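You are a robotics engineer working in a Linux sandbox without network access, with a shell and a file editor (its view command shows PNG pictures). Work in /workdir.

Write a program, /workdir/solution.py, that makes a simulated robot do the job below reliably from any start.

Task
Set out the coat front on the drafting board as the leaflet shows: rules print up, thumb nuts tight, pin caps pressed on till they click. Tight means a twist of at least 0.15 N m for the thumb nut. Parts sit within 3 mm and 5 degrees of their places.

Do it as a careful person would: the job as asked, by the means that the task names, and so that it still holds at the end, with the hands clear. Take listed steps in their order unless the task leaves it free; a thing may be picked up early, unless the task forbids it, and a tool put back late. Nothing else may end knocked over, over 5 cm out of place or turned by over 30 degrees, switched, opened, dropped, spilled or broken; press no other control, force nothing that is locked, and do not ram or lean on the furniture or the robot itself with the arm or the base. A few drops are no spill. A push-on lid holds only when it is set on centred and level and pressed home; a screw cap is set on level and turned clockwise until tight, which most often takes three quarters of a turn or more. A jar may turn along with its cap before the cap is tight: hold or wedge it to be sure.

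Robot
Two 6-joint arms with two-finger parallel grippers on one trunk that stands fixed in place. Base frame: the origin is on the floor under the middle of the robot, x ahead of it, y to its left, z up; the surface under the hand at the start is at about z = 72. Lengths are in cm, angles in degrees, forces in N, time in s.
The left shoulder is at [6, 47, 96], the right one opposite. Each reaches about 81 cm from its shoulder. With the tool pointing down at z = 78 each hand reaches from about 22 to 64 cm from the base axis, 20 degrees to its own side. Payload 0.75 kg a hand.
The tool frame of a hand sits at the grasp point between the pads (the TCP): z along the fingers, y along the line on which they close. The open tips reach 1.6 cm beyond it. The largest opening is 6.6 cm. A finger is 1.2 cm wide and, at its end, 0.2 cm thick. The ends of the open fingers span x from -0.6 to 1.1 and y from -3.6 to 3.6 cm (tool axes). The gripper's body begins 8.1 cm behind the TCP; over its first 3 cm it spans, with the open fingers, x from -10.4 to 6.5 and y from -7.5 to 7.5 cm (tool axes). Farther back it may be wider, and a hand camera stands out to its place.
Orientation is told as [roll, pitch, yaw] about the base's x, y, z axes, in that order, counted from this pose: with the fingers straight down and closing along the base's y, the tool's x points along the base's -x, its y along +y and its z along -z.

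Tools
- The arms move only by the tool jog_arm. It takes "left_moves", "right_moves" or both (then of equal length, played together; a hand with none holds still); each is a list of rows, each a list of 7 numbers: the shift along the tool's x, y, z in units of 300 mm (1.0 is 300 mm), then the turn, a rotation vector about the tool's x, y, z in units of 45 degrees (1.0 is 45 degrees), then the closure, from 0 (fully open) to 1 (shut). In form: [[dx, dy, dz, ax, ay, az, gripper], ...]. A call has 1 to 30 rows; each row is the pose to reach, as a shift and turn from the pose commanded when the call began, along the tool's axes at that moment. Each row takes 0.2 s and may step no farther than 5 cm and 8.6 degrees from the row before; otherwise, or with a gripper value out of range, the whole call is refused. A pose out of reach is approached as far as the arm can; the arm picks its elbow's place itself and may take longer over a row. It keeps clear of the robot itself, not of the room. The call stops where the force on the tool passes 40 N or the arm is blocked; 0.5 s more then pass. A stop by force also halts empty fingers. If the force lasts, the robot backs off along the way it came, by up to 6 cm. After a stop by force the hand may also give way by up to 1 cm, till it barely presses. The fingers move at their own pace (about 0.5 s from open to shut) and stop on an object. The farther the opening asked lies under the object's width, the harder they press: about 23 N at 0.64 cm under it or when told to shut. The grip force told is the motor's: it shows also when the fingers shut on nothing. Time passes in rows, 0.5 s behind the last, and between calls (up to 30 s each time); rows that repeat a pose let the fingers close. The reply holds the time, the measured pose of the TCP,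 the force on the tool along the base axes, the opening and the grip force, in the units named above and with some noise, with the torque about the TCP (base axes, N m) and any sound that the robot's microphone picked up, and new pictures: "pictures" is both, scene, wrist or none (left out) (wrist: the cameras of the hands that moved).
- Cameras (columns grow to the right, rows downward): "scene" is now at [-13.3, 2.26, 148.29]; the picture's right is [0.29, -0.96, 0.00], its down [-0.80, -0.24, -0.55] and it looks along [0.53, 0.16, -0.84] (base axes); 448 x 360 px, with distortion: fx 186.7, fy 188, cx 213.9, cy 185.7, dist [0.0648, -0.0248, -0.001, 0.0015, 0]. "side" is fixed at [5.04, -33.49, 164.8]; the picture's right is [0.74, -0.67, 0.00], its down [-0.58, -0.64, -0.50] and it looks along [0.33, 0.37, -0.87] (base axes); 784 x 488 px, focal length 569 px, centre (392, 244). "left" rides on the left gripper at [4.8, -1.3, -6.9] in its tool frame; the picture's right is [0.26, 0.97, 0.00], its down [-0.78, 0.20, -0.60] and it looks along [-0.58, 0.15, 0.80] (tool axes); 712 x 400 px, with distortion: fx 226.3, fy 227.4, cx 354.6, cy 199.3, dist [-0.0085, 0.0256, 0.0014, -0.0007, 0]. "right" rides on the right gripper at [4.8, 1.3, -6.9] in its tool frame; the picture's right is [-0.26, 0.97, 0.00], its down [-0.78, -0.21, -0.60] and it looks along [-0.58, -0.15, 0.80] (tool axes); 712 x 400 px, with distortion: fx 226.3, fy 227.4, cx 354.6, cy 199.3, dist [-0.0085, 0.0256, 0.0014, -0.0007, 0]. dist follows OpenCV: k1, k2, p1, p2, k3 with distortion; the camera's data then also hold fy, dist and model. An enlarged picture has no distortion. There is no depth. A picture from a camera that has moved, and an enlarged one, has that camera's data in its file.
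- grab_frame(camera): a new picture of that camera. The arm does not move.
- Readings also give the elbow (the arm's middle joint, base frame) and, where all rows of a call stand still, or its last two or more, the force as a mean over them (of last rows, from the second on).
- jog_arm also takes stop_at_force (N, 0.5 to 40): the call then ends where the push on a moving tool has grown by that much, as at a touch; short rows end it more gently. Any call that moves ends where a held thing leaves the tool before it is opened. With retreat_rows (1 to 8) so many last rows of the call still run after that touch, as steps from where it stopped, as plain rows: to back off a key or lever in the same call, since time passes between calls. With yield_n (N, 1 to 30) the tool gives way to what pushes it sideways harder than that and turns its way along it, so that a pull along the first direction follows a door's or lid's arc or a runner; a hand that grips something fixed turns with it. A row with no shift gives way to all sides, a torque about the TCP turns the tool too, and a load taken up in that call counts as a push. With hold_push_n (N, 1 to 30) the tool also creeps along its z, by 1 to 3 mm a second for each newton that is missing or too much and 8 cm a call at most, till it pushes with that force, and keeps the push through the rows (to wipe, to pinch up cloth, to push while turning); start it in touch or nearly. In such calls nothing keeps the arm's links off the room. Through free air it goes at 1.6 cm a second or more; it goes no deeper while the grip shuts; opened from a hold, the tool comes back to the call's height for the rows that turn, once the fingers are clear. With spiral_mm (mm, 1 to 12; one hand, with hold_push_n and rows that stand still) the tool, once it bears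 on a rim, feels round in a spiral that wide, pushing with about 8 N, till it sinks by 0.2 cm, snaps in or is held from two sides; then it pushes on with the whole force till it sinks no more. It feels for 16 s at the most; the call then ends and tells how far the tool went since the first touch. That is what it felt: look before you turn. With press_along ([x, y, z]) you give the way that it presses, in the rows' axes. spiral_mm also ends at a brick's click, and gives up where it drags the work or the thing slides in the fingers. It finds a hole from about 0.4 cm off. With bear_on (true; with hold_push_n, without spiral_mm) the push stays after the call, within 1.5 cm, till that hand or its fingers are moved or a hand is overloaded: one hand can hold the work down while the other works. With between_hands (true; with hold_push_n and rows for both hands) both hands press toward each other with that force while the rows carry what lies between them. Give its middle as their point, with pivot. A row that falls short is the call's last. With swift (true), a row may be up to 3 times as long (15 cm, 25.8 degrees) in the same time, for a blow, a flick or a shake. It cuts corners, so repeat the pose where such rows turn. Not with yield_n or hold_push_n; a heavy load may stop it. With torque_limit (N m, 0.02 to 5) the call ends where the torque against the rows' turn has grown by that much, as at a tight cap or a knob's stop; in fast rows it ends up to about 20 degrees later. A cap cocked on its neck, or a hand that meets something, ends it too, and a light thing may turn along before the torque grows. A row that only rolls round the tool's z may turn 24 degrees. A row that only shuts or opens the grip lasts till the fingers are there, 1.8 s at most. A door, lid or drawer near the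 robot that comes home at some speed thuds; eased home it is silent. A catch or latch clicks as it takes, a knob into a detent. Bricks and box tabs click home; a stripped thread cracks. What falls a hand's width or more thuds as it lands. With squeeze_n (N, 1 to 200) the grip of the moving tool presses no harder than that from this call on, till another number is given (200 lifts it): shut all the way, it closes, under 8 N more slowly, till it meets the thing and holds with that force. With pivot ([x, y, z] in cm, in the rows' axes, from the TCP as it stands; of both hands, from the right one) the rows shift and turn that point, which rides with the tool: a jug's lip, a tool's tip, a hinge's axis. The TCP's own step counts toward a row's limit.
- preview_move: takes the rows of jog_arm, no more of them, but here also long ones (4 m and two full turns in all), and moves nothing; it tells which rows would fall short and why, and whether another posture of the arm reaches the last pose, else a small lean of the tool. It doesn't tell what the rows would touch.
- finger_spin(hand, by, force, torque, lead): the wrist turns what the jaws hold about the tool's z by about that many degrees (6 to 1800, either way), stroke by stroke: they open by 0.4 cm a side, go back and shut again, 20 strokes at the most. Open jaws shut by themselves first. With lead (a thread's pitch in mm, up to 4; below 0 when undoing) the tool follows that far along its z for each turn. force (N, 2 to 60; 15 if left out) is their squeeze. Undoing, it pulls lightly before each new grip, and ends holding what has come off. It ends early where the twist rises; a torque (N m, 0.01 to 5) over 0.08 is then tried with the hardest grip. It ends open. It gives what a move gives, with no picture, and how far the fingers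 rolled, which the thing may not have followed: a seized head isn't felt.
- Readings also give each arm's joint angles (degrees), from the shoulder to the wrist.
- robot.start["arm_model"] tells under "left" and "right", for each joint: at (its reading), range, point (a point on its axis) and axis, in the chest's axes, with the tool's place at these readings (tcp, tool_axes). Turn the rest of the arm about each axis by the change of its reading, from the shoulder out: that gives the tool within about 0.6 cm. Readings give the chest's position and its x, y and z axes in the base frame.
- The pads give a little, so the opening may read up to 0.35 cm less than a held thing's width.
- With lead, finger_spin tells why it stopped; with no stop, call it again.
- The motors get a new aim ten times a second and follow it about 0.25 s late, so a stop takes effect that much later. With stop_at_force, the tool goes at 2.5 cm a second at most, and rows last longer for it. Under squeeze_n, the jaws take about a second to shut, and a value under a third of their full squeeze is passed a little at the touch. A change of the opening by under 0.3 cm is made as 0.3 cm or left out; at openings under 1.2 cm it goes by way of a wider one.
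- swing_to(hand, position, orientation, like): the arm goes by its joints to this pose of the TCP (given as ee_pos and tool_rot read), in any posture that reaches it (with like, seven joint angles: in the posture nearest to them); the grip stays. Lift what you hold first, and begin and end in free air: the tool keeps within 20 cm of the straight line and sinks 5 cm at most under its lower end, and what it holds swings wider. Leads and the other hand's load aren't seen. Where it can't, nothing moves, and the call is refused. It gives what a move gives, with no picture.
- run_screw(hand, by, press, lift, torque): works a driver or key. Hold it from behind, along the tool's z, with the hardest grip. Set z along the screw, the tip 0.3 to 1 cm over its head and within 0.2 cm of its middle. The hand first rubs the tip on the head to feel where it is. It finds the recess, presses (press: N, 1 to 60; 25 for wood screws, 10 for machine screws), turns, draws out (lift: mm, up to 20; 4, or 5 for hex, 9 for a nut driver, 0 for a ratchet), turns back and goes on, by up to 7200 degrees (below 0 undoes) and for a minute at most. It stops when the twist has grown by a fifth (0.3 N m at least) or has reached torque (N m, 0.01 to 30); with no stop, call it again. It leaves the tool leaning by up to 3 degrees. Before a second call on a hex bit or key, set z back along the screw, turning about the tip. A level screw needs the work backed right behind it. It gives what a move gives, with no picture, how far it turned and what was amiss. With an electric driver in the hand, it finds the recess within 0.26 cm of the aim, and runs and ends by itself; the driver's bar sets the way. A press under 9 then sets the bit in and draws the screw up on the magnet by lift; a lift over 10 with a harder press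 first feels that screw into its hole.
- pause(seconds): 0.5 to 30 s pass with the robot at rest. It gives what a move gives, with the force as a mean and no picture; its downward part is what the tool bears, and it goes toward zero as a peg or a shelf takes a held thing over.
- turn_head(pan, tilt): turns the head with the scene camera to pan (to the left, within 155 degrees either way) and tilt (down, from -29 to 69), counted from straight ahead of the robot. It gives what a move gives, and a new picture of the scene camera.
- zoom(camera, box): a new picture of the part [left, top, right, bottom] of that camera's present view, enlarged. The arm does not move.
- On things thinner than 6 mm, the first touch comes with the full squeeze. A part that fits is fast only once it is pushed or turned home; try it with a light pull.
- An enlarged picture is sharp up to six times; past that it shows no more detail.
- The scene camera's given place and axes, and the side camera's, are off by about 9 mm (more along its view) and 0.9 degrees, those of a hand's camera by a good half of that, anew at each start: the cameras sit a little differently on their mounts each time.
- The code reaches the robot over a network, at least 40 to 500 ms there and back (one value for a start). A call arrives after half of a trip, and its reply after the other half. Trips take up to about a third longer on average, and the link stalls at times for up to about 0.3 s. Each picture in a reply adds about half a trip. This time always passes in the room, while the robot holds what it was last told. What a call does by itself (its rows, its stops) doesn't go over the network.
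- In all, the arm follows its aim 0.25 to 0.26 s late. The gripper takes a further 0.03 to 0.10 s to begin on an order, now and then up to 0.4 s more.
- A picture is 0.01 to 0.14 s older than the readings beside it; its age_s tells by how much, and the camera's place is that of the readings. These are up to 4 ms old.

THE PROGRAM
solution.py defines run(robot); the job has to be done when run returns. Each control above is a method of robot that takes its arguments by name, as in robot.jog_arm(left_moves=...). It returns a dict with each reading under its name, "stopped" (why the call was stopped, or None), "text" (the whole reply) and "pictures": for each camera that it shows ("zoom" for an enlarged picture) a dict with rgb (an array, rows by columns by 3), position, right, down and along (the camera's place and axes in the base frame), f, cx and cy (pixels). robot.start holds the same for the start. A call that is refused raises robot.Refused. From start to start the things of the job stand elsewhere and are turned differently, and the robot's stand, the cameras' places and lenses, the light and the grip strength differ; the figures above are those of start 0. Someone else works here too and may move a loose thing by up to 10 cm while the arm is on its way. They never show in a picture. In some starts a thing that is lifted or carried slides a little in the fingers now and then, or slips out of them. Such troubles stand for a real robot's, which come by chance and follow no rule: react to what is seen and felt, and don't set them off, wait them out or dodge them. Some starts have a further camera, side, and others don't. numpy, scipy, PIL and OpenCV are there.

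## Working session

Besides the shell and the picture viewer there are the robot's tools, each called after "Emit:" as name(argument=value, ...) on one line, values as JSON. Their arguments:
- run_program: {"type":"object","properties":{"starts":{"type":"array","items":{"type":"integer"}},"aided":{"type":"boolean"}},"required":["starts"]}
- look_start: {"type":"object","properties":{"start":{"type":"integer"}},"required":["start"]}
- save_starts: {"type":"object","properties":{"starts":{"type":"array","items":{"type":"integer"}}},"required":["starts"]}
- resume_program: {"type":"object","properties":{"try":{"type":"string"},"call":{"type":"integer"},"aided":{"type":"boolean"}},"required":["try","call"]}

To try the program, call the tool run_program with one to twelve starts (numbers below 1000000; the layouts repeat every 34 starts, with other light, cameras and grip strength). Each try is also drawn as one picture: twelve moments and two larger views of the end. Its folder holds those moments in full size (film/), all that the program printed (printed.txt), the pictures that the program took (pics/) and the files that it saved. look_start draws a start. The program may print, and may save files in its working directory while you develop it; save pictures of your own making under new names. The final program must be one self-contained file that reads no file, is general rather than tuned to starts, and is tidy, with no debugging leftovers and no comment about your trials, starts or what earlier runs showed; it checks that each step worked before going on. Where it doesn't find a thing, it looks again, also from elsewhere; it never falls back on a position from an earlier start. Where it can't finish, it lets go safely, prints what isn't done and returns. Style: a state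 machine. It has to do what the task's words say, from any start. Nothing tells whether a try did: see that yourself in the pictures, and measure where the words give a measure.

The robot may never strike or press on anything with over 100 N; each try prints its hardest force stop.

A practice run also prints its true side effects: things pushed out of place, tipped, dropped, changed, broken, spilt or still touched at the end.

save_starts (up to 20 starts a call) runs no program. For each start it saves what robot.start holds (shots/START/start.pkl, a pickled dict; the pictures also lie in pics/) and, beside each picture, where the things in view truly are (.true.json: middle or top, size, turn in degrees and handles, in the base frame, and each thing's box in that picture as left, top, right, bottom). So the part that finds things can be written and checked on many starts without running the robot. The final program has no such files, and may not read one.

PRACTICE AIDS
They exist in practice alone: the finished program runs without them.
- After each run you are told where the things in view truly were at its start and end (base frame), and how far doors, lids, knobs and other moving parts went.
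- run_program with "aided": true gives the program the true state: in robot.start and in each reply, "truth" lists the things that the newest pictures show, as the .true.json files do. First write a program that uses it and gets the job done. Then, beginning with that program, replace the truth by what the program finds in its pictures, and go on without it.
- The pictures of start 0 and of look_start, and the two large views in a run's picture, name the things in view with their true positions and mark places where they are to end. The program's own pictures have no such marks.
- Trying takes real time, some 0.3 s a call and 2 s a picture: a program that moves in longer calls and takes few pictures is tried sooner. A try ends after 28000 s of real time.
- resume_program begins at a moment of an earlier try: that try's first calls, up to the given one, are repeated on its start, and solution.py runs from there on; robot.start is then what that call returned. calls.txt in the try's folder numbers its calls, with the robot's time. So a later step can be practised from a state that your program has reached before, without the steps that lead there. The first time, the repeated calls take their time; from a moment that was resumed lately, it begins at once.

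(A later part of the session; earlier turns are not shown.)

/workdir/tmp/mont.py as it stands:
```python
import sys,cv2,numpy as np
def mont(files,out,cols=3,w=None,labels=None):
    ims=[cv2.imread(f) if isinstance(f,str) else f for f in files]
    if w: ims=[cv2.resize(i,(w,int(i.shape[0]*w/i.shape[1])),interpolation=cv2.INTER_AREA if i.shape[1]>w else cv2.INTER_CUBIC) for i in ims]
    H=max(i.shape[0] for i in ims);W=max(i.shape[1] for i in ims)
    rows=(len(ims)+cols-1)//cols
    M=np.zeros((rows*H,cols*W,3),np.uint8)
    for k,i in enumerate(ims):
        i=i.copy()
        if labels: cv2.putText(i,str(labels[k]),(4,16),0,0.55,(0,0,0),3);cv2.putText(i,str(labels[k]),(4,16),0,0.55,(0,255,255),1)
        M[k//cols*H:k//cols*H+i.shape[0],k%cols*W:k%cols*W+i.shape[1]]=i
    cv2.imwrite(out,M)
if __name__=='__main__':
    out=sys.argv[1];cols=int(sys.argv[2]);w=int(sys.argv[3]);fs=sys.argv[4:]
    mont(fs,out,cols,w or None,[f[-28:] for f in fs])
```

```bash
cd /workdir; ./cl 050_start98 389 404; sed -n 8565,8615p runs/050_start98/text.txt | cut -c1-260 | grep -v right_; grep -l "passed its limit" runs/0[345]*/out.txt | while read f; do echo $f; grep -B3 "passed its limit" $f | cut -c1-150; done
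```

```text
389 jog_arm l 18 685.2 [44.51, 31.48, 84.34] [-1.1, 5.5, -87.3] F [7.4, -4.4, -1.5] o 6.57 0.1
390 jog_arm l 9 687.9 [40.63, 32.7, 77.51] [-1.9, 1.9, -66.1] F [1.3, -1.1, 3.3] o 0.0 18.6
391 jog_arm l 2 689.0 [40.59, 32.68, 76.93] [-1.9, 2.1, -66.1] F [-7.6, 4.0, 4.1] o 0.0 19.5
392 jog_arm l 1 689.7 [40.65, 32.67, 76.91] [-1.9, 2.0, -66.1] F [-8.8, 2.5, 2.7] o 0.0 19.3
393 jog_arm l 2 690.7 [40.7, 32.67, 76.7] [-1.9, 2.2, -66.1] F [-10.6, 3.5, 9.8] o 0.0 18.8
394 jog_arm l 2 691.7 [40.72, 32.67, 76.7] [-1.9, 2.1, -66.1] F [-9.0, 3.4, 9.2] o 0.0 19.2
395 jog_arm l 3 692.9 [40.76, 32.62, 78.71] [-1.9, 1.9, -66.0] F [-2.1, 0.4, -6.0] o 0.0 18.8
396 jog_arm l 2 694.0 [40.85, 32.57, 81.21] [-1.9, 1.8, -66.5] F [-1.5, -0.8, -6.0] o 0.0 19.5
397 jog_arm l 5 695.6 [44.72, 31.44, 84.25] [-2.4, 6.1, -72.4] F [-10.2, 5.3, 0.4] o 6.57 0.2
398 jog_arm l 17 699.8 [49.12, 32.78, 77.88] [-4.3, 5.8, 12.7] F [2.1, -1.3, 3.4] o 0.0 20.1
399 jog_arm l 2 700.9 [49.24, 32.92, 77.23] [-4.1, 6.0, 13.1] F [-10.2, 1.6, 3.4] o 0.0 20.1
400 jog_arm l 1 701.7 [49.22, 32.94, 77.14] [-4.1, 6.1, 13.1] F [-7.8, 3.4, 2.6] o 0.0 20.6
401 jog_arm l 2 702.7 [49.28, 32.92, 76.99] [-4.1, 6.0, 13.2] F [-9.5, 3.8, 6.9] o 0.0 20.4
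402 jog_arm l 3 704.2 [49.55, 33.19, 76.78] [-3.5, 5.4, 13.3] F [10.7, -2.5, -1.0] o 0.0 0.1 stopped in row 3 (left hand): the force on the tool passed its limit at 121 N (the readings are from after the
403 jog_arm l 4 705.6 [49.23, 33.14, 80.58] [-3.6, 6.1, 13.1] F [0.1, 0.9, -6.8] o 0.0 0.0
404 swing_to l  706.4 [49.14, 33.22, 80.3] [-3.3, 6.5, 13.0] F [1.4, -1.2, 2.2] o 0.0 0.0
chest position: [-0.01, -0.02, 95.98]
chest axes: [[1.0, 0.0, 0.0001], [0.0, 1.0, 0.0], [-0.0001, 0.0, 1.0]]
head pan, tilt: [10.1, 51.9]
#402 jog_arm {'left_moves': (3, [0.003, 0.0037, 0.0098, -0.0044, 0.0052, -0.0003, 1.0])}
time: 704.2
left_ee_pos: [49.55, 33.19, 76.78]
left_tool_rot: [-3.5, 5.4, 13.3]
left_contact_force: [10.7, -2.5, -1.0]
left_ft_torque: [0.1, 0.09, -0.12]
left_opening: 0.0
left_grasp_force: 0.1
left_joint angles: [15.1, 38.9, 0.0, 90.3, 7.0, 54.1, 24.3]
left_elbow: [28.69, 40.9, 115.58]
left joints allow a turn about the tool's z of: [200.0, -150.0]
chest position: [-0.0, -0.02, 95.98]
chest axes: [[1.0, 0.0, 0.0], [0.0, 1.0, 0.0], [0.0, 0.0, 1.0]]
head pan, tilt: [10.1, 51.9]
stops so far: 1, the hardest at 121 N
stopped in row 3 (left hand): the force on the tool passed its limit at 121 N (the readings are from after the stop); the commanded pose is now the measured one
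#403 jog_arm {'left_moves': (4, [0.0032, -0.0171, -0.1566, 0.013, -0.0168, 0.0044, 1.0])}
time: 705.6
left_ee_pos: [49.23, 33.14, 80.58]
left_tool_rot: [-3.6, 6.1, 13.1]
left_contact_force: [0.1, 0.9, -6.8]
left_ft_torque: [-0.02, -0.13, -0.13]
left_opening: 0.0
left_grasp_force: 0.0
left_joint angles: [15.1, 34.5, 0.0, 90.0, 7.1, 59.5, 24.5]
left_elbow: [27.1, 41.29, 117.4]
left joints allow a turn about the tool's z of: [200.0, -150.0]
chest position: [-0.0, -0.02, 95.98]
chest axes: [[1.0, 0.0, 0.0], [0.0, 1.0, 0.0], [0.0, 0.0, 1.0]]
head pan, tilt: [10.1, 51.9]
stops so far: 1, the hardest at 121 N
#404 swing_to {'hand': 'left', 'position': [49.23, 33.14, 80.58], 'orientation': [-3.5999999999999996, 6.099999999999999, 13.099999999999998], 'like': [15.117122549164238, 34.45506725962888, 0.0, 89.99413058686453, 7.037274793543002, 59.41727709329661, 24.6206
runs/031_start11/out.txt
  down [ 0.26 -0.22 -0.03 -0.29 -0.05 -0.08] [-9.8  5.4  3.5]
  shut [ 0.94  0.07  0.27 -0.23 -0.11 -0.04] [-14.5  11.9   4.2] 2.44 33.0
== CARRY call 722 t 1259.4
!! MISHAP stopped in row 2 (left hand): the force on the tool passed its limit at 40 N (the readings are from after the stop); the commanded pose is n
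!! FAILED in CARRY thumb nut
== RECOVER call 723 t 1260.5
!! MISHAP stopped in row 4 (left hand): the force on the tool passed its limit at 40 N (the readings are from after the stop); the commanded pose is n
!! FAILED in RECOVER thumb nut
== RECOVER call 724 t 1262.1
!! MISHAP stopped in row 4 (left hand): the force on the tool passed its limit at 40 N (the readings are from after the stop); the commanded pose is n
!! FAILED in RECOVER thumb nut
== RECOVER call 725 t 1263.9
!! MISHAP stopped in row 4 (left hand): the force on the tool passed its limit at 40 N (the readings are from after the stop); the commanded pose is n
!! FAILED in RECOVER thumb nut
== RECOVER call 726 t 1265.5
!! MISHAP stopped in row 4 (left hand): the force on the tool passed its limit at 40 N (the readings are from after the stop); the commanded pose is n
!! FAILED in RECOVER thumb nut
== RECOVER call 727 t 1267.0
!! MISHAP stopped in row 4 (left hand): the force on the tool passed its limit at 40 N (the readings are from after the stop); the commanded pose is n
runs/031_start2/out.txt
178 thumb nut refit 0.89 1.00 [-0.07 -0.24 -0.56  0.12  0.21  0.18]
  down [ 0.11  0.66 -0.37  0.16  0.08 -0.03] [ 11.1 -10.1  -4.8]
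  shut [ 0.12  0.57 -0.37  0.09  0.13  0.02] [ 8.4 -8.2  0.3] 2.48 23.6
!! MISHAP stopped in row 3 (left hand): the force on the tool passed its limit at 40 N (the readings are from after the stop); the commanded pose is n
--
206 thumb nut refit 0.91 1.00 [-0.25 -0.2  -0.65  0.05  0.23 -0.11]
  down [-0.35  0.32 -0.08  0.12 -0.16  0.01] [ 2.7 -1.   3.1]
  shut [-0.14  0.64 -0.29  0.06 -0.11 -0.04] [-3.2  2.3  3.8] 2.48 24.1
!! MISHAP stopped in row 3 (left hand): the force on the tool passed its limit at 40 N (the readings are from after the stop); the commanded pose is n
--
  down [ 0.58 -0.51  0.14  0.28 -0.02 -0.1 ] [-14.   10.2   3.2]
  shut [ 1.08 -0.07  0.14  0.09  0.01 -0.19] [-11.3   7.6   4. ] 2.48 24.0
== CARRY call 915 t 1695.4
!! MISHAP stopped in row 2 (left hand): the force on the tool passed its limit at 40 N (the readings are from after the stop); the commanded pose is n
runs/032_start1/out.txt
    z 1.00 [-2.02 -1.35 -3.83] off 2.43 [10.7  8.2 -4.4] 
    z 1.00 [-1.93 -1.27 -3.56] off 2.31 [16.  11.7 -7.4] 
    z 0.70 [-1.95 -1.15 -0.65] off 2.27 [-6.4 -5.1  4.7] 
!! MISHAP stopped in row 1 (right hand): the force on the tool passed its limit at 40 N (the readings are from after the stop); the commanded pose is 
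runs/032_start19/out.txt
plan right final [7.8 6.5 1. ] tilts [30, 30] hold [-2.02 -3.47  1.46] sweep 0 [6.98 4.01 2.97 0.  ]
== PICK call 533 t 904.1
154 armhole template refit 0.80 0.63 [ 0.32 -0.05 -1.08  0.6   0.9   0.01]
!! MISHAP stopped in row 4 (right hand): the force on the tool passed its limit at 40 N (the readings are from after the stop); the commanded pose is 
--
plan right final [7.8 6.5 1. ] tilts [30, 30] hold [-2.02 -3.47  1.46] sweep 0 [7.01 4.05 2.96 0.  ]
== PICK call 544 t 926.9
156 armhole template refit 0.81 0.62 [-0.09 -0.74 -0.91  0.58  1.04 -0.16]
!! MISHAP stopped in row 4 (right hand): the force on the tool passed its limit at 49 N (the readings are from after the stop); the commanded pose is 
runs/035_start4/out.txt
    r 0.00 [-0.83  0.54 -2.51] [ 15.5 -10.9  -5.1]
  down [-0.83  0.54 -2.51  0.19  0.27 -0.08] [ 15.5 -10.9  -5.1]
  slide grip 0.56 [ 5.  -3.5 -2.8]
!! MISHAP <run_path>.Mishap: stopped in row 10 (left hand): the force on the tool passed its limit at 40 N (the readings are from after the stop); the
--
    r 0.00 [-1.48  0.21 -0.22] [0.6 0.9 3.5]
  down [-1.48  0.21 -0.22  0.23 -0.12 -0.48] [0.6 0.9 3.5]
  slide grip 0.0 [1.3 0.3 2. ]
!! MISHAP <run_path>.Mishap: stopped in row 7 (left hand): the force on the tool passed its limit at 40 N (the readings are from after the stop); the 
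--
    r 0.00 [-0.62  0.57 -0.61] [-5.3  5.2  4.5]
  down [-0.62  0.57 -0.61  0.01 -0.04  0.09] [-5.3  5.2  4.5]
  slide grip 0.0 [-4.5  5.   3. ]
!! MISHAP <run_path>.Mishap: stopped in row 7 (left hand): the force on the tool passed its limit at 40 N (the readings are from after the stop); the 
--
    r 0.00 [ 0.65 -1.23 -1.01] [-6.1  5.2  3.7]
  down [ 0.65 -1.23 -1.01 -0.19  0.06 -0.35] [-6.1  5.2  3.7]
  slide grip 0.0 [-5.5  5.8  3.2]
!! MISHAP <run_path>.Mishap: stopped in row 7 (left hand): the force on the tool passed its limit at 42 N (the readings are from after the stop); the 
--
    r -0.12 [-0.71  0.61 -1.6 ] [0.7 1.3 3. ]
  down [-0.71  0.61 -1.6   0.04  0.16  0.17] [0.7 1.3 3. ]
  slide grip 0.0 [0.4 1.3 3.6]
!! MISHAP <run_path>.Mishap: stopped in row 8 (left hand): the force on the tool passed its limit at 41 N (the readings are from after the stop); the 
--
    r 0.00 [ 0.02 -0.88  0.41] [ 1.1 -2.8  1.8]
  down [ 0.02 -0.88  0.41 -0.06 -0.09 -0.02] [ 1.1 -2.8  1.8]
  slide grip 0.0 [ 2.4 -1.8  2.7]
!! MISHAP <run_path>.Mishap: stopped in row 7 (left hand): the force on the tool passed its limit at 41 N (the readings are from after the stop); the 
runs/042_start40/out.txt
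    z 1.00 [ 2.18 -1.25  2.6 ] off 2.51 [ 6.3 -1.6 34.3] 
    z 1.00 [ 2.07 -1.36  2.6 ] off 2.47 [ 4.8 -2.4 34.6] 
    z 1.00 [ 1.97 -1.35  2.6 ] off 2.39 [ 5.2 -3.2 35.2] 
!! MISHAP <run_path>.Mishap: stopped in row 2 (left hand): the force on the tool passed its limit at 40 N (the readings are from after the stop); the 
--
    z 1.00 [ 1.47 -1.38  3.06] off 2.02 [-6.4  1.1 28.2] 
    z 1.00 [ 1.57 -1.36  3.06] off 2.07 [-8.7  2.6 31.6] 
    z 1.00 [ 1.67 -1.36  3.06] off 2.15 [-5.5  1.8 33.3] 
!! MISHAP <run_path>.Mishap: stopped in row 2 (left hand): the force on the tool passed its limit at 40 N (the readings are from after the stop); the 
runs/042_start51/out.txt
  press left tilt 0 [ 1.67 -0.34  0.78 -0.1  -0.32 -0.28] [ 1.2 -2.6  8. ]
   push 10 [ 1.95 -0.36  0.57 -0.19 -0.36 -0.28] [ 3.6 -3.  15.3] False
   push 6 [ 2.31 -0.08  0.06 -0.28 -0.39 -0.39] [ 4.6 -3.7 16.4] False
!! MISHAP <run_path>.Mishap: stopped in row 3 (left hand): the force on the tool passed its limit at 40 N (the readings are from after the stop); the 
runs/042_start56/out.txt
CHECK pocket rule 0.96 [ 0.28  0.24 -0.97  0.26 -0.18 -1.5 ]
== checkpoint call 406 t 699.1 PRESS 5 pocket rule
  press left tilt 5 [ 0.3   0.27  1.13 -0.02 -0.   -0.06] [-1.4  0.5  6. ]
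!! MISHAP <run_path>.Mishap: stopped in row 2 (left hand): the force on the tool passed its limit at 103 N (the readings are from after the stop); the
runs/042_start72/out.txt
    z 1.00 [ 2.29 -1.71  4.45] off 2.86 [ 2.8  0.8 28.2] 
    z 1.00 [ 2.28 -1.67  4.45] off 2.83 [ 1.8  0.9 30.8] 
    z 1.00 [ 2.27 -1.68  4.45] off 2.83 [ 6.8 -5.8 31.3] 
!! MISHAP <run_path>.Mishap: stopped in row 2 (left hand): the force on the tool passed its limit at 40 N (the readings are from after the stop); the 
--
    z 1.00 [ 2.43 -1.34  4.6 ] off 2.78 [11.1 -6.4 35.3] 
    z 1.00 [ 2.43 -1.34  4.6 ] off 2.78 [ 3.4 -0.7 36.2] 
    z 1.00 [ 2.43 -1.24  4.6 ] off 2.73 [11.9 -7.7 36.4] 
!! MISHAP <run_path>.Mishap: stopped in row 3 (left hand): the force on the tool passed its limit at 42 N (the readings are from after the stop); the 
--
    z 1.00 [ 1.01 -1.31  4.4 ] off 1.66 [-7.   6.6 29.3] 
    z 1.00 [ 1.13 -1.39  4.4 ] off 1.79 [-10.1   8.9  32. ] 
    z 1.00 [ 1.14 -1.36  4.4 ] off 1.77 [-11.9   8.4  32.2] 
!! MISHAP <run_path>.Mishap: stopped in row 2 (left hand): the force on the tool passed its limit at 42 N (the readings are from after the stop); the 
--
    z 1.00 [ 2.07 -1.4   4.62] off 2.50 [ 6.7 -6.3 36.7] 
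    z 1.00 [ 2.16 -1.41  4.62] off 2.58 [-0.5 -1.3 38.1] 
    z 1.00 [ 2.08 -1.26  4.62] off 2.43 [-2.6  1.9 39.3] 
!! MISHAP <run_path>.Mishap: stopped in row 2 (left hand): the force on the tool passed its limit at 41 N (the readings are from after the stop); the 
--
    z 1.00 [ 2.7  -2.09  4.56] off 3.41 [-0.3 -0.3 37. ] 
    z 1.00 [ 2.66 -2.02  4.65] off 3.34 [ 1.9 -1.7 35.2] 
    z 1.00 [ 2.67 -2.11  4.66] off 3.40 [-12.8  10.6  35. ] 
!! MISHAP <run_path>.Mishap: stopped in row 2 (left hand): the force on the tool passed its limit at 40 N (the readings are from after the stop); the 
--
    z 1.00 [0.01 0.37 4.76] off 0.37 [-1.8  1.3 33.9] 
    z 1.00 [0.01 0.37 4.76] off 0.37 [-3.9  3.4 36.6] 
    z 1.00 [0.11 0.27 4.66] off 0.29 [-6.1  4.1 36.4] 
!! MISHAP <run_path>.Mishap: stopped in row 2 (left hand): the force on the tool passed its limit at 44 N (the readings are from after the stop); the 
--
    z 1.00 [ 2.23 -1.87  4.57] off 2.91 [-4.7  3.4 36. ] 
    z 1.00 [ 2.3  -1.79  4.57] off 2.92 [ 7.2 -4.5 37.8] 
    z 1.00 [ 2.27 -1.72  4.57] off 2.85 [ 0.  -2.1 38.4] 
!! MISHAP <run_path>.Mishap: stopped in row 3 (left hand): the force on the tool passed its limit at 40 N (the readings are from after the stop); the 
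--
    z 1.00 [ 2.86 -2.02  4.88] off 3.50 [-2.9  2.6 34.3] 
    z 1.00 [ 2.86 -2.02  4.88] off 3.50 [ 0.4  1.6 35.8] 
    z 1.00 [ 2.86 -2.02  4.78] off 3.50 [ 8.2 -5.2 39. ] 
!! MISHAP <run_path>.Mishap: stopped in row 3 (left hand): the force on the tool passed its limit at 41 N (the readings are from after the stop); the 
--
    z 1.00 [ 2.16 -1.41  4.8 ] off 2.58 [-6.1  5.4 33.2] 
    z 1.00 [ 2.04 -1.39  4.9 ] off 2.47 [-12.2   9.8  34.4] 
    z 1.00 [ 2.13 -1.4   4.79] off 2.55 [-9.1  6.  37. ] 
!! MISHAP <run_path>.Mishap: stopped in row 2 (left hand): the force on the tool passed its limit at 40 N (the readings are from after the stop); the 
--
    z 1.00 [ 1.96 -1.01  4.88] off 2.21 [-8.3  7.3 31.1] 
    z 1.00 [ 1.96 -1.01  4.88] off 2.21 [-4.9  5.6 33.5] 
    z 1.00 [ 2.05 -1.12  4.78] off 2.34 [-2.3  3.8 37.6] 
!! MISHAP <run_path>.Mishap: stopped in row 2 (left hand): the force on the tool passed its limit at 40 N (the readings are from after the stop); the 
--
    z 1.00 [ 2.23 -1.39  4.84] off 2.63 [-1.6  2.6 32.8] 
    z 1.00 [ 2.23 -1.39  4.84] off 2.63 [ 1.2  0.  35.9] 
    z 1.00 [ 2.33 -1.39  4.74] off 2.72 [ 5.6 -2.4 38. ] 
!! MISHAP <run_path>.Mishap: stopped in row 2 (left hand): the force on the tool passed its limit at 41 N (the readings are from after the stop); the 
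--
    z 1.00 [ 2.23 -0.85  4.82] off 2.38 [-3.2  3.6 36.1] 
    z 1.00 [ 2.22 -0.85  4.82] off 2.38 [-7.8  8.4 36.8] 
    z 1.00 [ 2.22 -0.85  4.82] off 2.38 [-0.3  2.  39.7] 
!! MISHAP <run_path>.Mishap: stopped in row 2 (left hand): the force on the tool passed its limit at 40 N (the readings are from after the stop); the 
--
    z 1.00 [ 1.46 -1.75  4.84] off 2.28 [ 4.1 -5.6 34.1] 
    z 1.00 [ 1.52 -1.81  4.85] off 2.37 [-15.4  11.   33.3] 
    z 1.00 [ 1.64 -1.74  4.74] off 2.39 [ 8.8 -6.9 37.9] 
!! MISHAP <run_path>.Mishap: stopped in row 2 (left hand): the force on the tool passed its limit at 42 N (the readings are from after the stop); the 
--
    z 1.00 [ 2.1  -0.88  4.51] off 2.28 [-2.   2.8 37.7] 
    z 1.00 [ 2.1  -0.88  4.51] off 2.27 [-3.   5.  35.7] 
    z 1.00 [ 2.11 -0.86  4.51] off 2.28 [ 2.8 -1.6 38.4] 
!! MISHAP <run_path>.Mishap: stopped in row 2 (left hand): the force on the tool passed its limit at 40 N (the readings are from after the stop); the 
--
    z 1.00 [ 2.47 -2.19  4.75] off 3.30 [-7.7  4.4 33.4] 
    z 1.00 [ 2.57 -2.19  4.65] off 3.38 [ 6.7 -5.3 36.6] 
    z 1.00 [ 2.45 -2.17  4.75] off 3.27 [-9.   6.2 35.2] 
!! MISHAP <run_path>.Mishap: stopped in row 3 (left hand): the force on the tool passed its limit at 40 N (the readings are from after the stop); the 
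runs/050_start102/out.txt
  down [ 0.67 -0.1  -0.3  -0.19 -0.05  0.25] [-6.1  5.5  2.7]
  shut [ 0.89 -0.37  0.09 -0.07  0.14  0.16] [-7.8  7.9  2.6] 1.9 32.6
== CARRY call 361 t 678.1
!! MISHAP <run_path>.Mishap: stopped in row 5 (left hand): the force on the tool passed its limit at 40 N (the readings are from after the stop); the 
runs/050_start98/out.txt
CHECK pocket rule 0.98 [ 1.08 -1.05 -0.48  1.05  0.5   0.49]
== checkpoint call 397 t 695.6 PRESS 5 pocket rule
  press left tilt 5 [ 0.79  0.54  2.59 -0.1  -0.16  0.13] [-9.5  3.8  6.9]
!! MISHAP <run_path>.Mishap: stopped in row 3 (left hand): the force on the tool passed its limit at 121 N (the readings are from after the stop); the
```

```bash
cd /workdir; grep -n "button peg" runs/050_start106/out.txt | cut -c1-200 | sed -n 1,75p; echo ======; tail -n 75 runs/050_start90/out.txt | cut -c1-200
```

```text
12:1 search [55.72 36.77 74.  ] ['long rule', 'chest rule', 'top rule', 'pocket rule', 'waist rule', 'lapel rule', 'armhole template', 'thumb nut', 'pin cap', 'button peg']
29:8 search [55.72 48.77 74.  ] ['long rule', 'chest rule', 'pocket rule', 'waist rule', 'armhole template', 'thumb nut', 'pin cap', 'button peg']
56:20 search [ 55.72 -13.23  74.  ] ['chest rule', 'pocket rule', 'waist rule', 'armhole template', 'thumb nut', 'pin cap', 'button peg']
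75:28 button peg examine 0.93 -> 0.97 [ 40.01 -12.55  74.61] lean 1
76:  scan button peg 0.97 1.00 [ 40.09 -12.6   74.75]
77:29 search [ 55.72 -25.23  74.  ] ['thumb nut', 'pin cap', 'button peg']
84:33 search [ 55.72 -37.23  74.  ] ['thumb nut', 'button peg']
85:34 button peg examine 0.45 -> 0.39 [ 38.07 -31.02  73.91] lean 77
86:  scan button peg 0.39 1.00 [ 37.53 -30.94  73.66]
87:35 search [55.72 59.77 74.  ] ['thumb nut', 'button peg']
88:36 search [ 42.72 -30.23  74.  ] ['thumb nut', 'button peg']
95:40 button peg examine 0.94 -> 0.97 [ 37.17 -30.75  73.54] lean 66
96:  scan button peg 0.97 0.78 [ 37.11 -30.78  73.03]
97:41 button peg examine 0.50 -> 0.25 [ 62.14 -28.33  75.33] lean 106
98:  scan button peg 0.25 1.00 [ 64.4  -28.19  73.73]
99:42 button peg examine 0.58 -> 0.32 [ 61.64 -28.66  75.21] lean 99
100:  scan button peg 0.32 1.00 [ 63.65 -28.6   73.74]
1430:== checkpoint call 1793 t 2849.8 PLAN 17 button peg
1433:213 button peg refit 0.94 1.00 [-1.25 -1.03  1.13 -0.71 -0.27 -0.39]
1439:214 button peg refit 0.56 0.75 [ 0.48 -0.29  0.01 -0.04 -0.86  7.01]
1441:== checkpoint call 1806 t 2871.3 INSERT 17 button peg
1442:215 button peg refit 0.40 0.81 [-0.85  0.61  0.75  0.21 -0.97  4.71]
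1451:216 button peg refit 0.33 0.78 [-2.04  1.    1.26  0.39  0.32 -1.95]
1453:  INSERT button peg 0 False shift 0 off 0.16 height 1.08 of 0.22 [1.08]
1454:217 button peg refit 0.62 0.78 [0.47 0.31 0.38 0.36 0.02 6.31]
1462:218 button peg refit 0.47 0.78 [-1.94  0.95  0.27  1.62  2.28 -8.47]
1464:  INSERT button peg 1 True shift 0 off 0.04 height 1.21 of 0.22 [1.21]
1465:219 button peg refit 0.44 0.75 [ 1.88 -1.64 -0.54 -2.05 -1.98  0.62]
1476:220 button peg refit 0.11 0.81 [-1.11  1.52 -1.65 -0.88 -1.96 -1.12]
1478:  INSERT button peg 2 False shift 0 off 0.02 height 0.16 of 0.22 [0.16]
1480:221 button peg refit 0.61 1.00 [ 1.19 -0.11 -1.09 -0.62 -0.92  2.8 ]
1481:CHECK button peg 0.61 [ 1.19 -0.11 -1.09]
1482:== checkpoint call 1850 t 2907.6 CHOOSE 18 button peg
1484:222 button peg examine 0.82 -> 0.88 [ 36.99 -30.78  72.96] lean 90
1485:223 button peg locate 0.88 0.94 [ 34.93 -30.74  72.73] [-2.62 -0.28  5.5  -5.87 24.55 -0.27]
1486:== checkpoint call 1855 t 2918.1 PLAN 18 button peg
1489:224 button peg refit 0.96 1.00 [-0.25 -0.04 -0.64 -3.27 -0.74  0.12]
1500:225 button peg refit 0.95 0.84 [ 1.39 -0.39 -2.06  0.75  0.32 -7.89]
1510:!! SETBACK in SET_DOWN button peg -> PLAN
1511:== checkpoint call 1880 t 2950.7 PLAN 18 button peg
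1514:226 button peg refit 0.97 1.00 [-0.15 -0.51 -0.47 -0.05 -0.96  0.92]
1520:227 button peg refit 0.37 0.81 [ 1.72 -0.85  0.43  0.02 -0.58 -0.86]
1522:!! SETBACK in CARRY button peg -> CARRY
1524:228 button peg refit 0.71 0.81 [ 1.84 -0.12  0.41  0.17 -0.58 -4.03]
1530:!! SETBACK in SET_DOWN button peg -> LOCATE
1532:229 button peg examine 0.93 -> 0.97 [40.63 -0.72 76.05] lean 0
1533:230 button peg locate 0.97 1.00 [40.62 -0.73 73.99] [ 0.47  0.44  0.33 -0.39  0.06  4.42]
1534:== checkpoint call 1904 t 2995.3 PLAN 18 button peg
1537:231 button peg refit 0.97 1.00 [ 0.26 -0.54  0.2  -0.64  0.54  5.52]
1543:232 button peg refit 0.35 0.78 [-0.64  0.69  0.21  0.38 -0.52 -2.  ]
1545:!! SETBACK in CARRY button peg -> CARRY
1547:233 button peg refit 0.71 0.72 [-0.04  0.56 -0.27 -0.52 -0.38 -2.15]
1554:!! SETBACK in SET_DOWN button peg -> LOCATE
1556:234 button peg examine 0.93 -> 0.97 [40.66 -0.68 76.07] lean 1
1557:235 button peg locate 0.97 1.00 [40.71 -0.74 73.91] [ 0.49  0.03 -0.96 -0.31 -0.55  4.83]
1558:== checkpoint call 1927 t 3030.2 PLAN 18 button peg
1561:236 button peg refit 0.88 1.00 [ 0.12  0.83 -0.13  0.17 -0.56 10.21]
1568:237 button peg refit 0.39 0.84 [ 0.44 -0.27  0.19 -0.37 -0.65 -2.42]
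1570:!! SETBACK in CARRY button peg -> CARRY
1572:238 button peg refit 0.74 0.84 [ 1.04  0.76 -0.38  0.24 -0.42 -3.5 ]
1582:!! SETBACK in SET_DOWN button peg -> LOCATE
1584:239 button peg examine 0.92 -> 0.97 [40.67 -0.83 75.85] lean 1
1585:240 button peg locate 0.97 1.00 [40.59 -0.83 73.9 ] [-0.98 -1.78  0.08 -0.06 -0.66 -5.24]
1586:== checkpoint call 1956 t 3070.4 PLAN 18 button peg
1589:241 button peg refit 0.95 1.00 [-0.15  0.12  0.86 -0.52 -0.58  6.67]
1595:242 button peg refit 0.36 0.75 [ 0.41 -0.33  0.81 -0.34 -0.61 -2.22]
1597:!! SETBACK in CARRY button peg -> CARRY
1599:243 button peg refit 0.82 0.75 [ 0.42 -0.46  1.08 -0.46 -0.59 -1.61]
1608:!! SETBACK in SET_DOWN button peg -> LOCATE
1610:244 button peg examine 0.90 -> 0.97 [40.51 -0.6  76.12] lean 0
1611:245 button peg locate 0.97 1.00 [40.53 -0.63 73.99] [ 0.07  1.73  0.03 -0.16 -0.23  3.57]
1612:== checkpoint call 1979 t 3099.1 PLAN 18 button peg
1615:246 button peg refit 0.97 1.00 [-0.02 -0.73 -0.32 -0.45  0.03  5.16]
1621:247 button peg refit 0.37 0.69 [ 0.36 -0.23  0.29  0.05 -0.99  2.82]
1623:!! SETBACK in CARRY button peg -> CARRY
======
  stroke 100 of 100 0.0 [1.16 1.62 0.34] [-11.4  10.1   1.9] [-0.03, -0.13, 0.19] 2.3 
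  shut [-0.1  -0.24 -0.    0.1  -0.24  0.02] [ 8.7 -5.8 -0.9] 2.42 33.0
  stroke 100 of 100 0.0 [ 1.1   1.12 -0.16] [-11.8  10.4   1.2] [-0.28, -0.1, 0.18] 2.32 
153 thumb nut refit 0.91 1.00 [-0.74 -0.08  0.01  0.08 -0.24  6.88]
  sunk to 1.24 mm, idle 0, merit 0.91 0.0
== checkpoint call 811 t 1470.0 CHOOSE 8 thumb nut
== checkpoint call 811 t 1470.0 PLAN 8 thumb nut
plan right transfer [ 22.61 -14.37  -2.  ] tilts [0, 0] hold [0.33 0.   2.25] sweep 30 [5.21 0.   0.01 5.2 ]
== PICK call 811 t 1470.0
154 thumb nut refit 0.95 1.00 [ 0.31 -0.02 -0.17  0.19  0.04  0.64]
    r 0.76 [-0.69 -0.23  6.45] [-1.5 -0.5  3.1]
    r 0.43 [ 0.19 -0.53  3.54] [-10.1  -7.7   3.1]
    r 0.10 [0.92 0.67 1.15] [-9.4 -7.   4.2]
    r 0.00 [-0.7  -1.1  -1.86] [2.  2.3 1.8]
  down [-0.7  -1.1  -1.86  0.04  0.03  0.04] [2.  2.3 1.8]
  shut [-1.84 -2.77 -0.33 -0.38  0.33  0.04] [-3.2 -2.7  2.1] 2.3 33.4
== CARRY call 823 t 1490.8
155 thumb nut refit 0.88 1.00 [ 1.2   0.52 -1.83 -2.15 -0.39  1.74]
   board 23 18 [ 0.13  0.99  0.04  0.24 -0.4  -0.05]
== SET_DOWN call 825 t 1494.2
    z 0.40 [ 0.03 -0.51  3.45] off 0.51 [ 6.3 12.9 -1.6] 
    z 0.40 [1.03 1.   3.46] off 1.43 [ -7.1 -12.3   6.5] 
    z 0.40 [1.09 1.02 3.46] off 1.49 [ -6.4 -12.2   8.5] 
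    z 0.40 [1.24 1.02 3.36] off 1.61 [ 2.5  3.7 10.5] 
    z 0.40 [1.24 1.23 3.27] off 1.75 [ 0.5  2.1 13. ] 
    z 0.40 [1.19 1.31 3.36] off 1.77 [ -8.  -13.5  11. ] 
    z 0.40 [1.85 1.96 3.27] off 2.70 [ 1.7  2.  13.8] 
    z 0.40 [1.86 1.97 3.27] off 2.70 [ 0.1 -2.7 10. ] 
    z 0.40 [1.85 1.96 3.27] off 2.70 [ 2.   0.6 12.7] 
    z 0.40 [1.89 2.   3.28] off 2.75 [ 5.2  7.6 13.9] 
    z 0.10 [1.89 2.   6.28] off 2.75 [-0.6 -3.1 16. ] 
!! SETBACK in SET_DOWN thumb nut -> PLAN
== checkpoint call 839 t 1508.3 PLAN 8 thumb nut
plan left final [-12.5   6.5   1. ] tilts [0, 0] hold [0.33 0.   2.25] sweep 180 [0.7 0.  0.7 0. ]
== PICK call 839 t 1508.3
156 thumb nut refit 0.39 1.00 [  -4.24    0.73   17.94  -79.4  -160.03    1.69]
!! SETBACK in PICK thumb nut -> LOCATE
== LOCATE call 844 t 1518.7
157 thumb nut examine 0.57 -> 0.42 [32.45  1.33 73.05] lean 110
158 thumb nut locate 0.42 1.00 [33.2   2.3  73.91] [   1.96   10.51   19.05  -99.25 -102.75  100.49]
159 thumb nut examine 0.67 -> 0.38 [32.49  1.7  73.68] lean 111
  scan thumb nut 0.38 1.00 [32.49  1.67 73.57]
160 thumb nut examine 0.55 -> 0.34 [35.46 -6.72 73.64] lean 107
  scan thumb nut 0.34 1.00 [35.51 -6.91 73.5 ]
!! SETBACK in LOCATE thumb nut -> CHOOSE
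== checkpoint call 849 t 1522.0 CHOOSE 8 thumb nut
== checkpoint call 849 t 1522.0 SEARCH 8 thumb nut
161 search [33.    1.25 74.  ] ['thumb nut']
162 thumb nut examine 0.75 -> 0.48 [32.54  1.28 72.78] lean 0
  scan thumb nut 0.48 1.00 [32.53  1.32 72.76]
163 search [33.    1.25 74.  ] ['thumb nut']
164 thumb nut examine 0.78 -> 0.51 [32.4   1.46 73.46] lean 4
  scan thumb nut 0.51 1.00 [32.46  1.45 73.31]
165 thumb nut examine 0.46 -> 0.97 [45.21 11.94 73.54] lean 0
  scan thumb nut 0.97 0.88 [41.37  9.83 76.17]
166 thumb nut examine 0.54 -> 0.27 [36.13  7.16 74.6 ] lean 88
  scan thumb nut 0.27 1.00 [35.85  7.29 74.77]
== checkpoint call 855 t 1533.5 CHOOSE 8 thumb nut
== checkpoint call 855 t 1533.5 PLAN 8 thumb nut
== MAKE_ROOM call 855 t 1533.5
!! SETBACK in MAKE_ROOM thumb nut -> LOCATE
== LOCATE call 855 t 1533.5
167 thumb nut examine 0.95 -> 0.88 [41.44  9.84 76.09] lean 0
168 thumb nut locate 0.88 1.00 [41.42  9.83 75.16] [ 0.43  0.03 -0.14  0.03 -0.12  0.79]
== checkpoint call 857 t 1541.1 PLAN 8 thumb nut
== MAKE_ROOM call 857 t 1541.1
!! SETBACK in MAKE_ROOM thumb nut -> LOCATE
== LOCATE call 857 t 1541.1
169 thumb nut examine 0.95 -> 0.96 [41.41  9.83 76.14] lean 0
170 thumb nut locate 0.96 1.00 [41.4   9.83 75.16] [-0.21  0.04 -0.03  0.06 -0.07  0.09]
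== checkpoint call 859 t 1544.8 PLAN 8 thumb nut
== MAKE_ROOM call 859 t 1544.8
!! SETBACK in MAKE_ROOM thumb nut -> LOCATE
== FINISH call 859 t 1544.8
== REPORT call 861 t 1552.3
```

```bash
cd /workdir; cat tmp/v2.py | head -20; python3 tmp/v2.py 4 1800 'runs/050_start90/v/015[5678]*' 'runs/050_start90/v/016[1234]*' 'runs/050_start106/v/022[78]*' 'runs/050_start106/v/023[27]*'; echo; grep -h "^plan" runs/0[45]*/out.txt | grep transfer | grep -c -- "-2\.  \]"; grep -h "^plan" runs/0[45]*/out.txt | grep -c transfer; grep "^plan" runs/0[45]*/out.txt | grep transfer | grep -- "-2\. *\]" | cut -c1-130
```

```text
import sys,glob,os
os.environ['OFFLINE']='1'
sys.path[:0]=['dev','tmp']
from lib import *
from mont import mont
fs=[f for p in sys.argv[3:] for f in sorted(glob.glob(p))]
mont([drawn(load(f)) for f in fs],'tmp/m1.png',int(sys.argv[1]),int(sys.argv[2]) or None,[f[5:8]+f[14:].replace('/v/',' ')[:-4] for f in fs])

12
210
runs/042_start56/out.txt:plan right transfer [ 22.39 -13.73  -2.  ] tilts [0, 0] hold [0.33 0.   2.1 ] sweep 0 [4.89 0.   0.01 4.8
runs/042_start76/out.txt:plan right transfer [ -7.42 -18.56  -2.  ] tilts [10, 10] hold [-3.01  0.    1.68] sweep 0 [5.52 0.34 0.4
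runs/042_start76/out.txt:plan right transfer [ -7.42 -18.56  -2.  ] tilts [15, 15] hold [-4.17  0.    1.73] sweep 0 [6.35 0.95 0.6
runs/042_start76/out.txt:plan right transfer [ -7.42 -18.56  -2.  ] tilts [10, 10] hold [-3.01  0.    1.68] sweep 0 [5.47 0.28 0.4
runs/042_start76/out.txt:plan right transfer [ -9.56 -17.    -2.  ] tilts [10, 10] hold [-0.47 -3.22  1.68] sweep 0 [5.21 0.17 0.3
runs/042_start76/out.txt:plan right transfer [-13.33 -21.24  -2.  ] tilts [5, 5] hold [0.22 0.   2.27] sweep 30 [6.35 0.03 0.05 6.
runs/042_start76/out.txt:plan right transfer [-13.33 -21.24  -2.  ] tilts [5, 5] hold [0.22 0.   2.27] sweep 30 [5.28 0.04 0.05 5.
runs/042_start76/out.txt:plan right transfer [-13.33 -21.24  -2.  ] tilts [5, 5] hold [0.22 0.   2.27] sweep 30 [5.31 0.05 0.05 5.
runs/042_start76/out.txt:plan right transfer [-15.29 -22.55  -2.  ] tilts [0, 0] hold [0.33 0.   2.1 ] sweep 0 [4.88 0.   0.01 4.8
runs/042_start76/out.txt:plan right transfer [-15.29 -22.55  -2.  ] tilts [0, 0] hold [0.33 0.   2.1 ] sweep 0 [4.88 0.01 0.01 4.8
runs/042_start76/out.txt:plan right transfer [-15.29 -22.55  -2.  ] tilts [0, 0] hold [0.33 0.   2.1 ] sweep 0 [4.9  0.02 0.01 4.8
runs/050_start90/out.txt:plan right transfer [ 22.61 -14.37  -2.  ] tilts [0, 0] hold [0.33 0.   2.25] sweep 30 [5.21 0.   0.01 5.
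```

View /workdir/tmp/m1.png

```text
read_image /workdir/tmp/m1.png failed: ret.returncode=1, ret.stderr=b'convert: the picture is 7200x3033 pixels; each side may be at most 4096\n'
```

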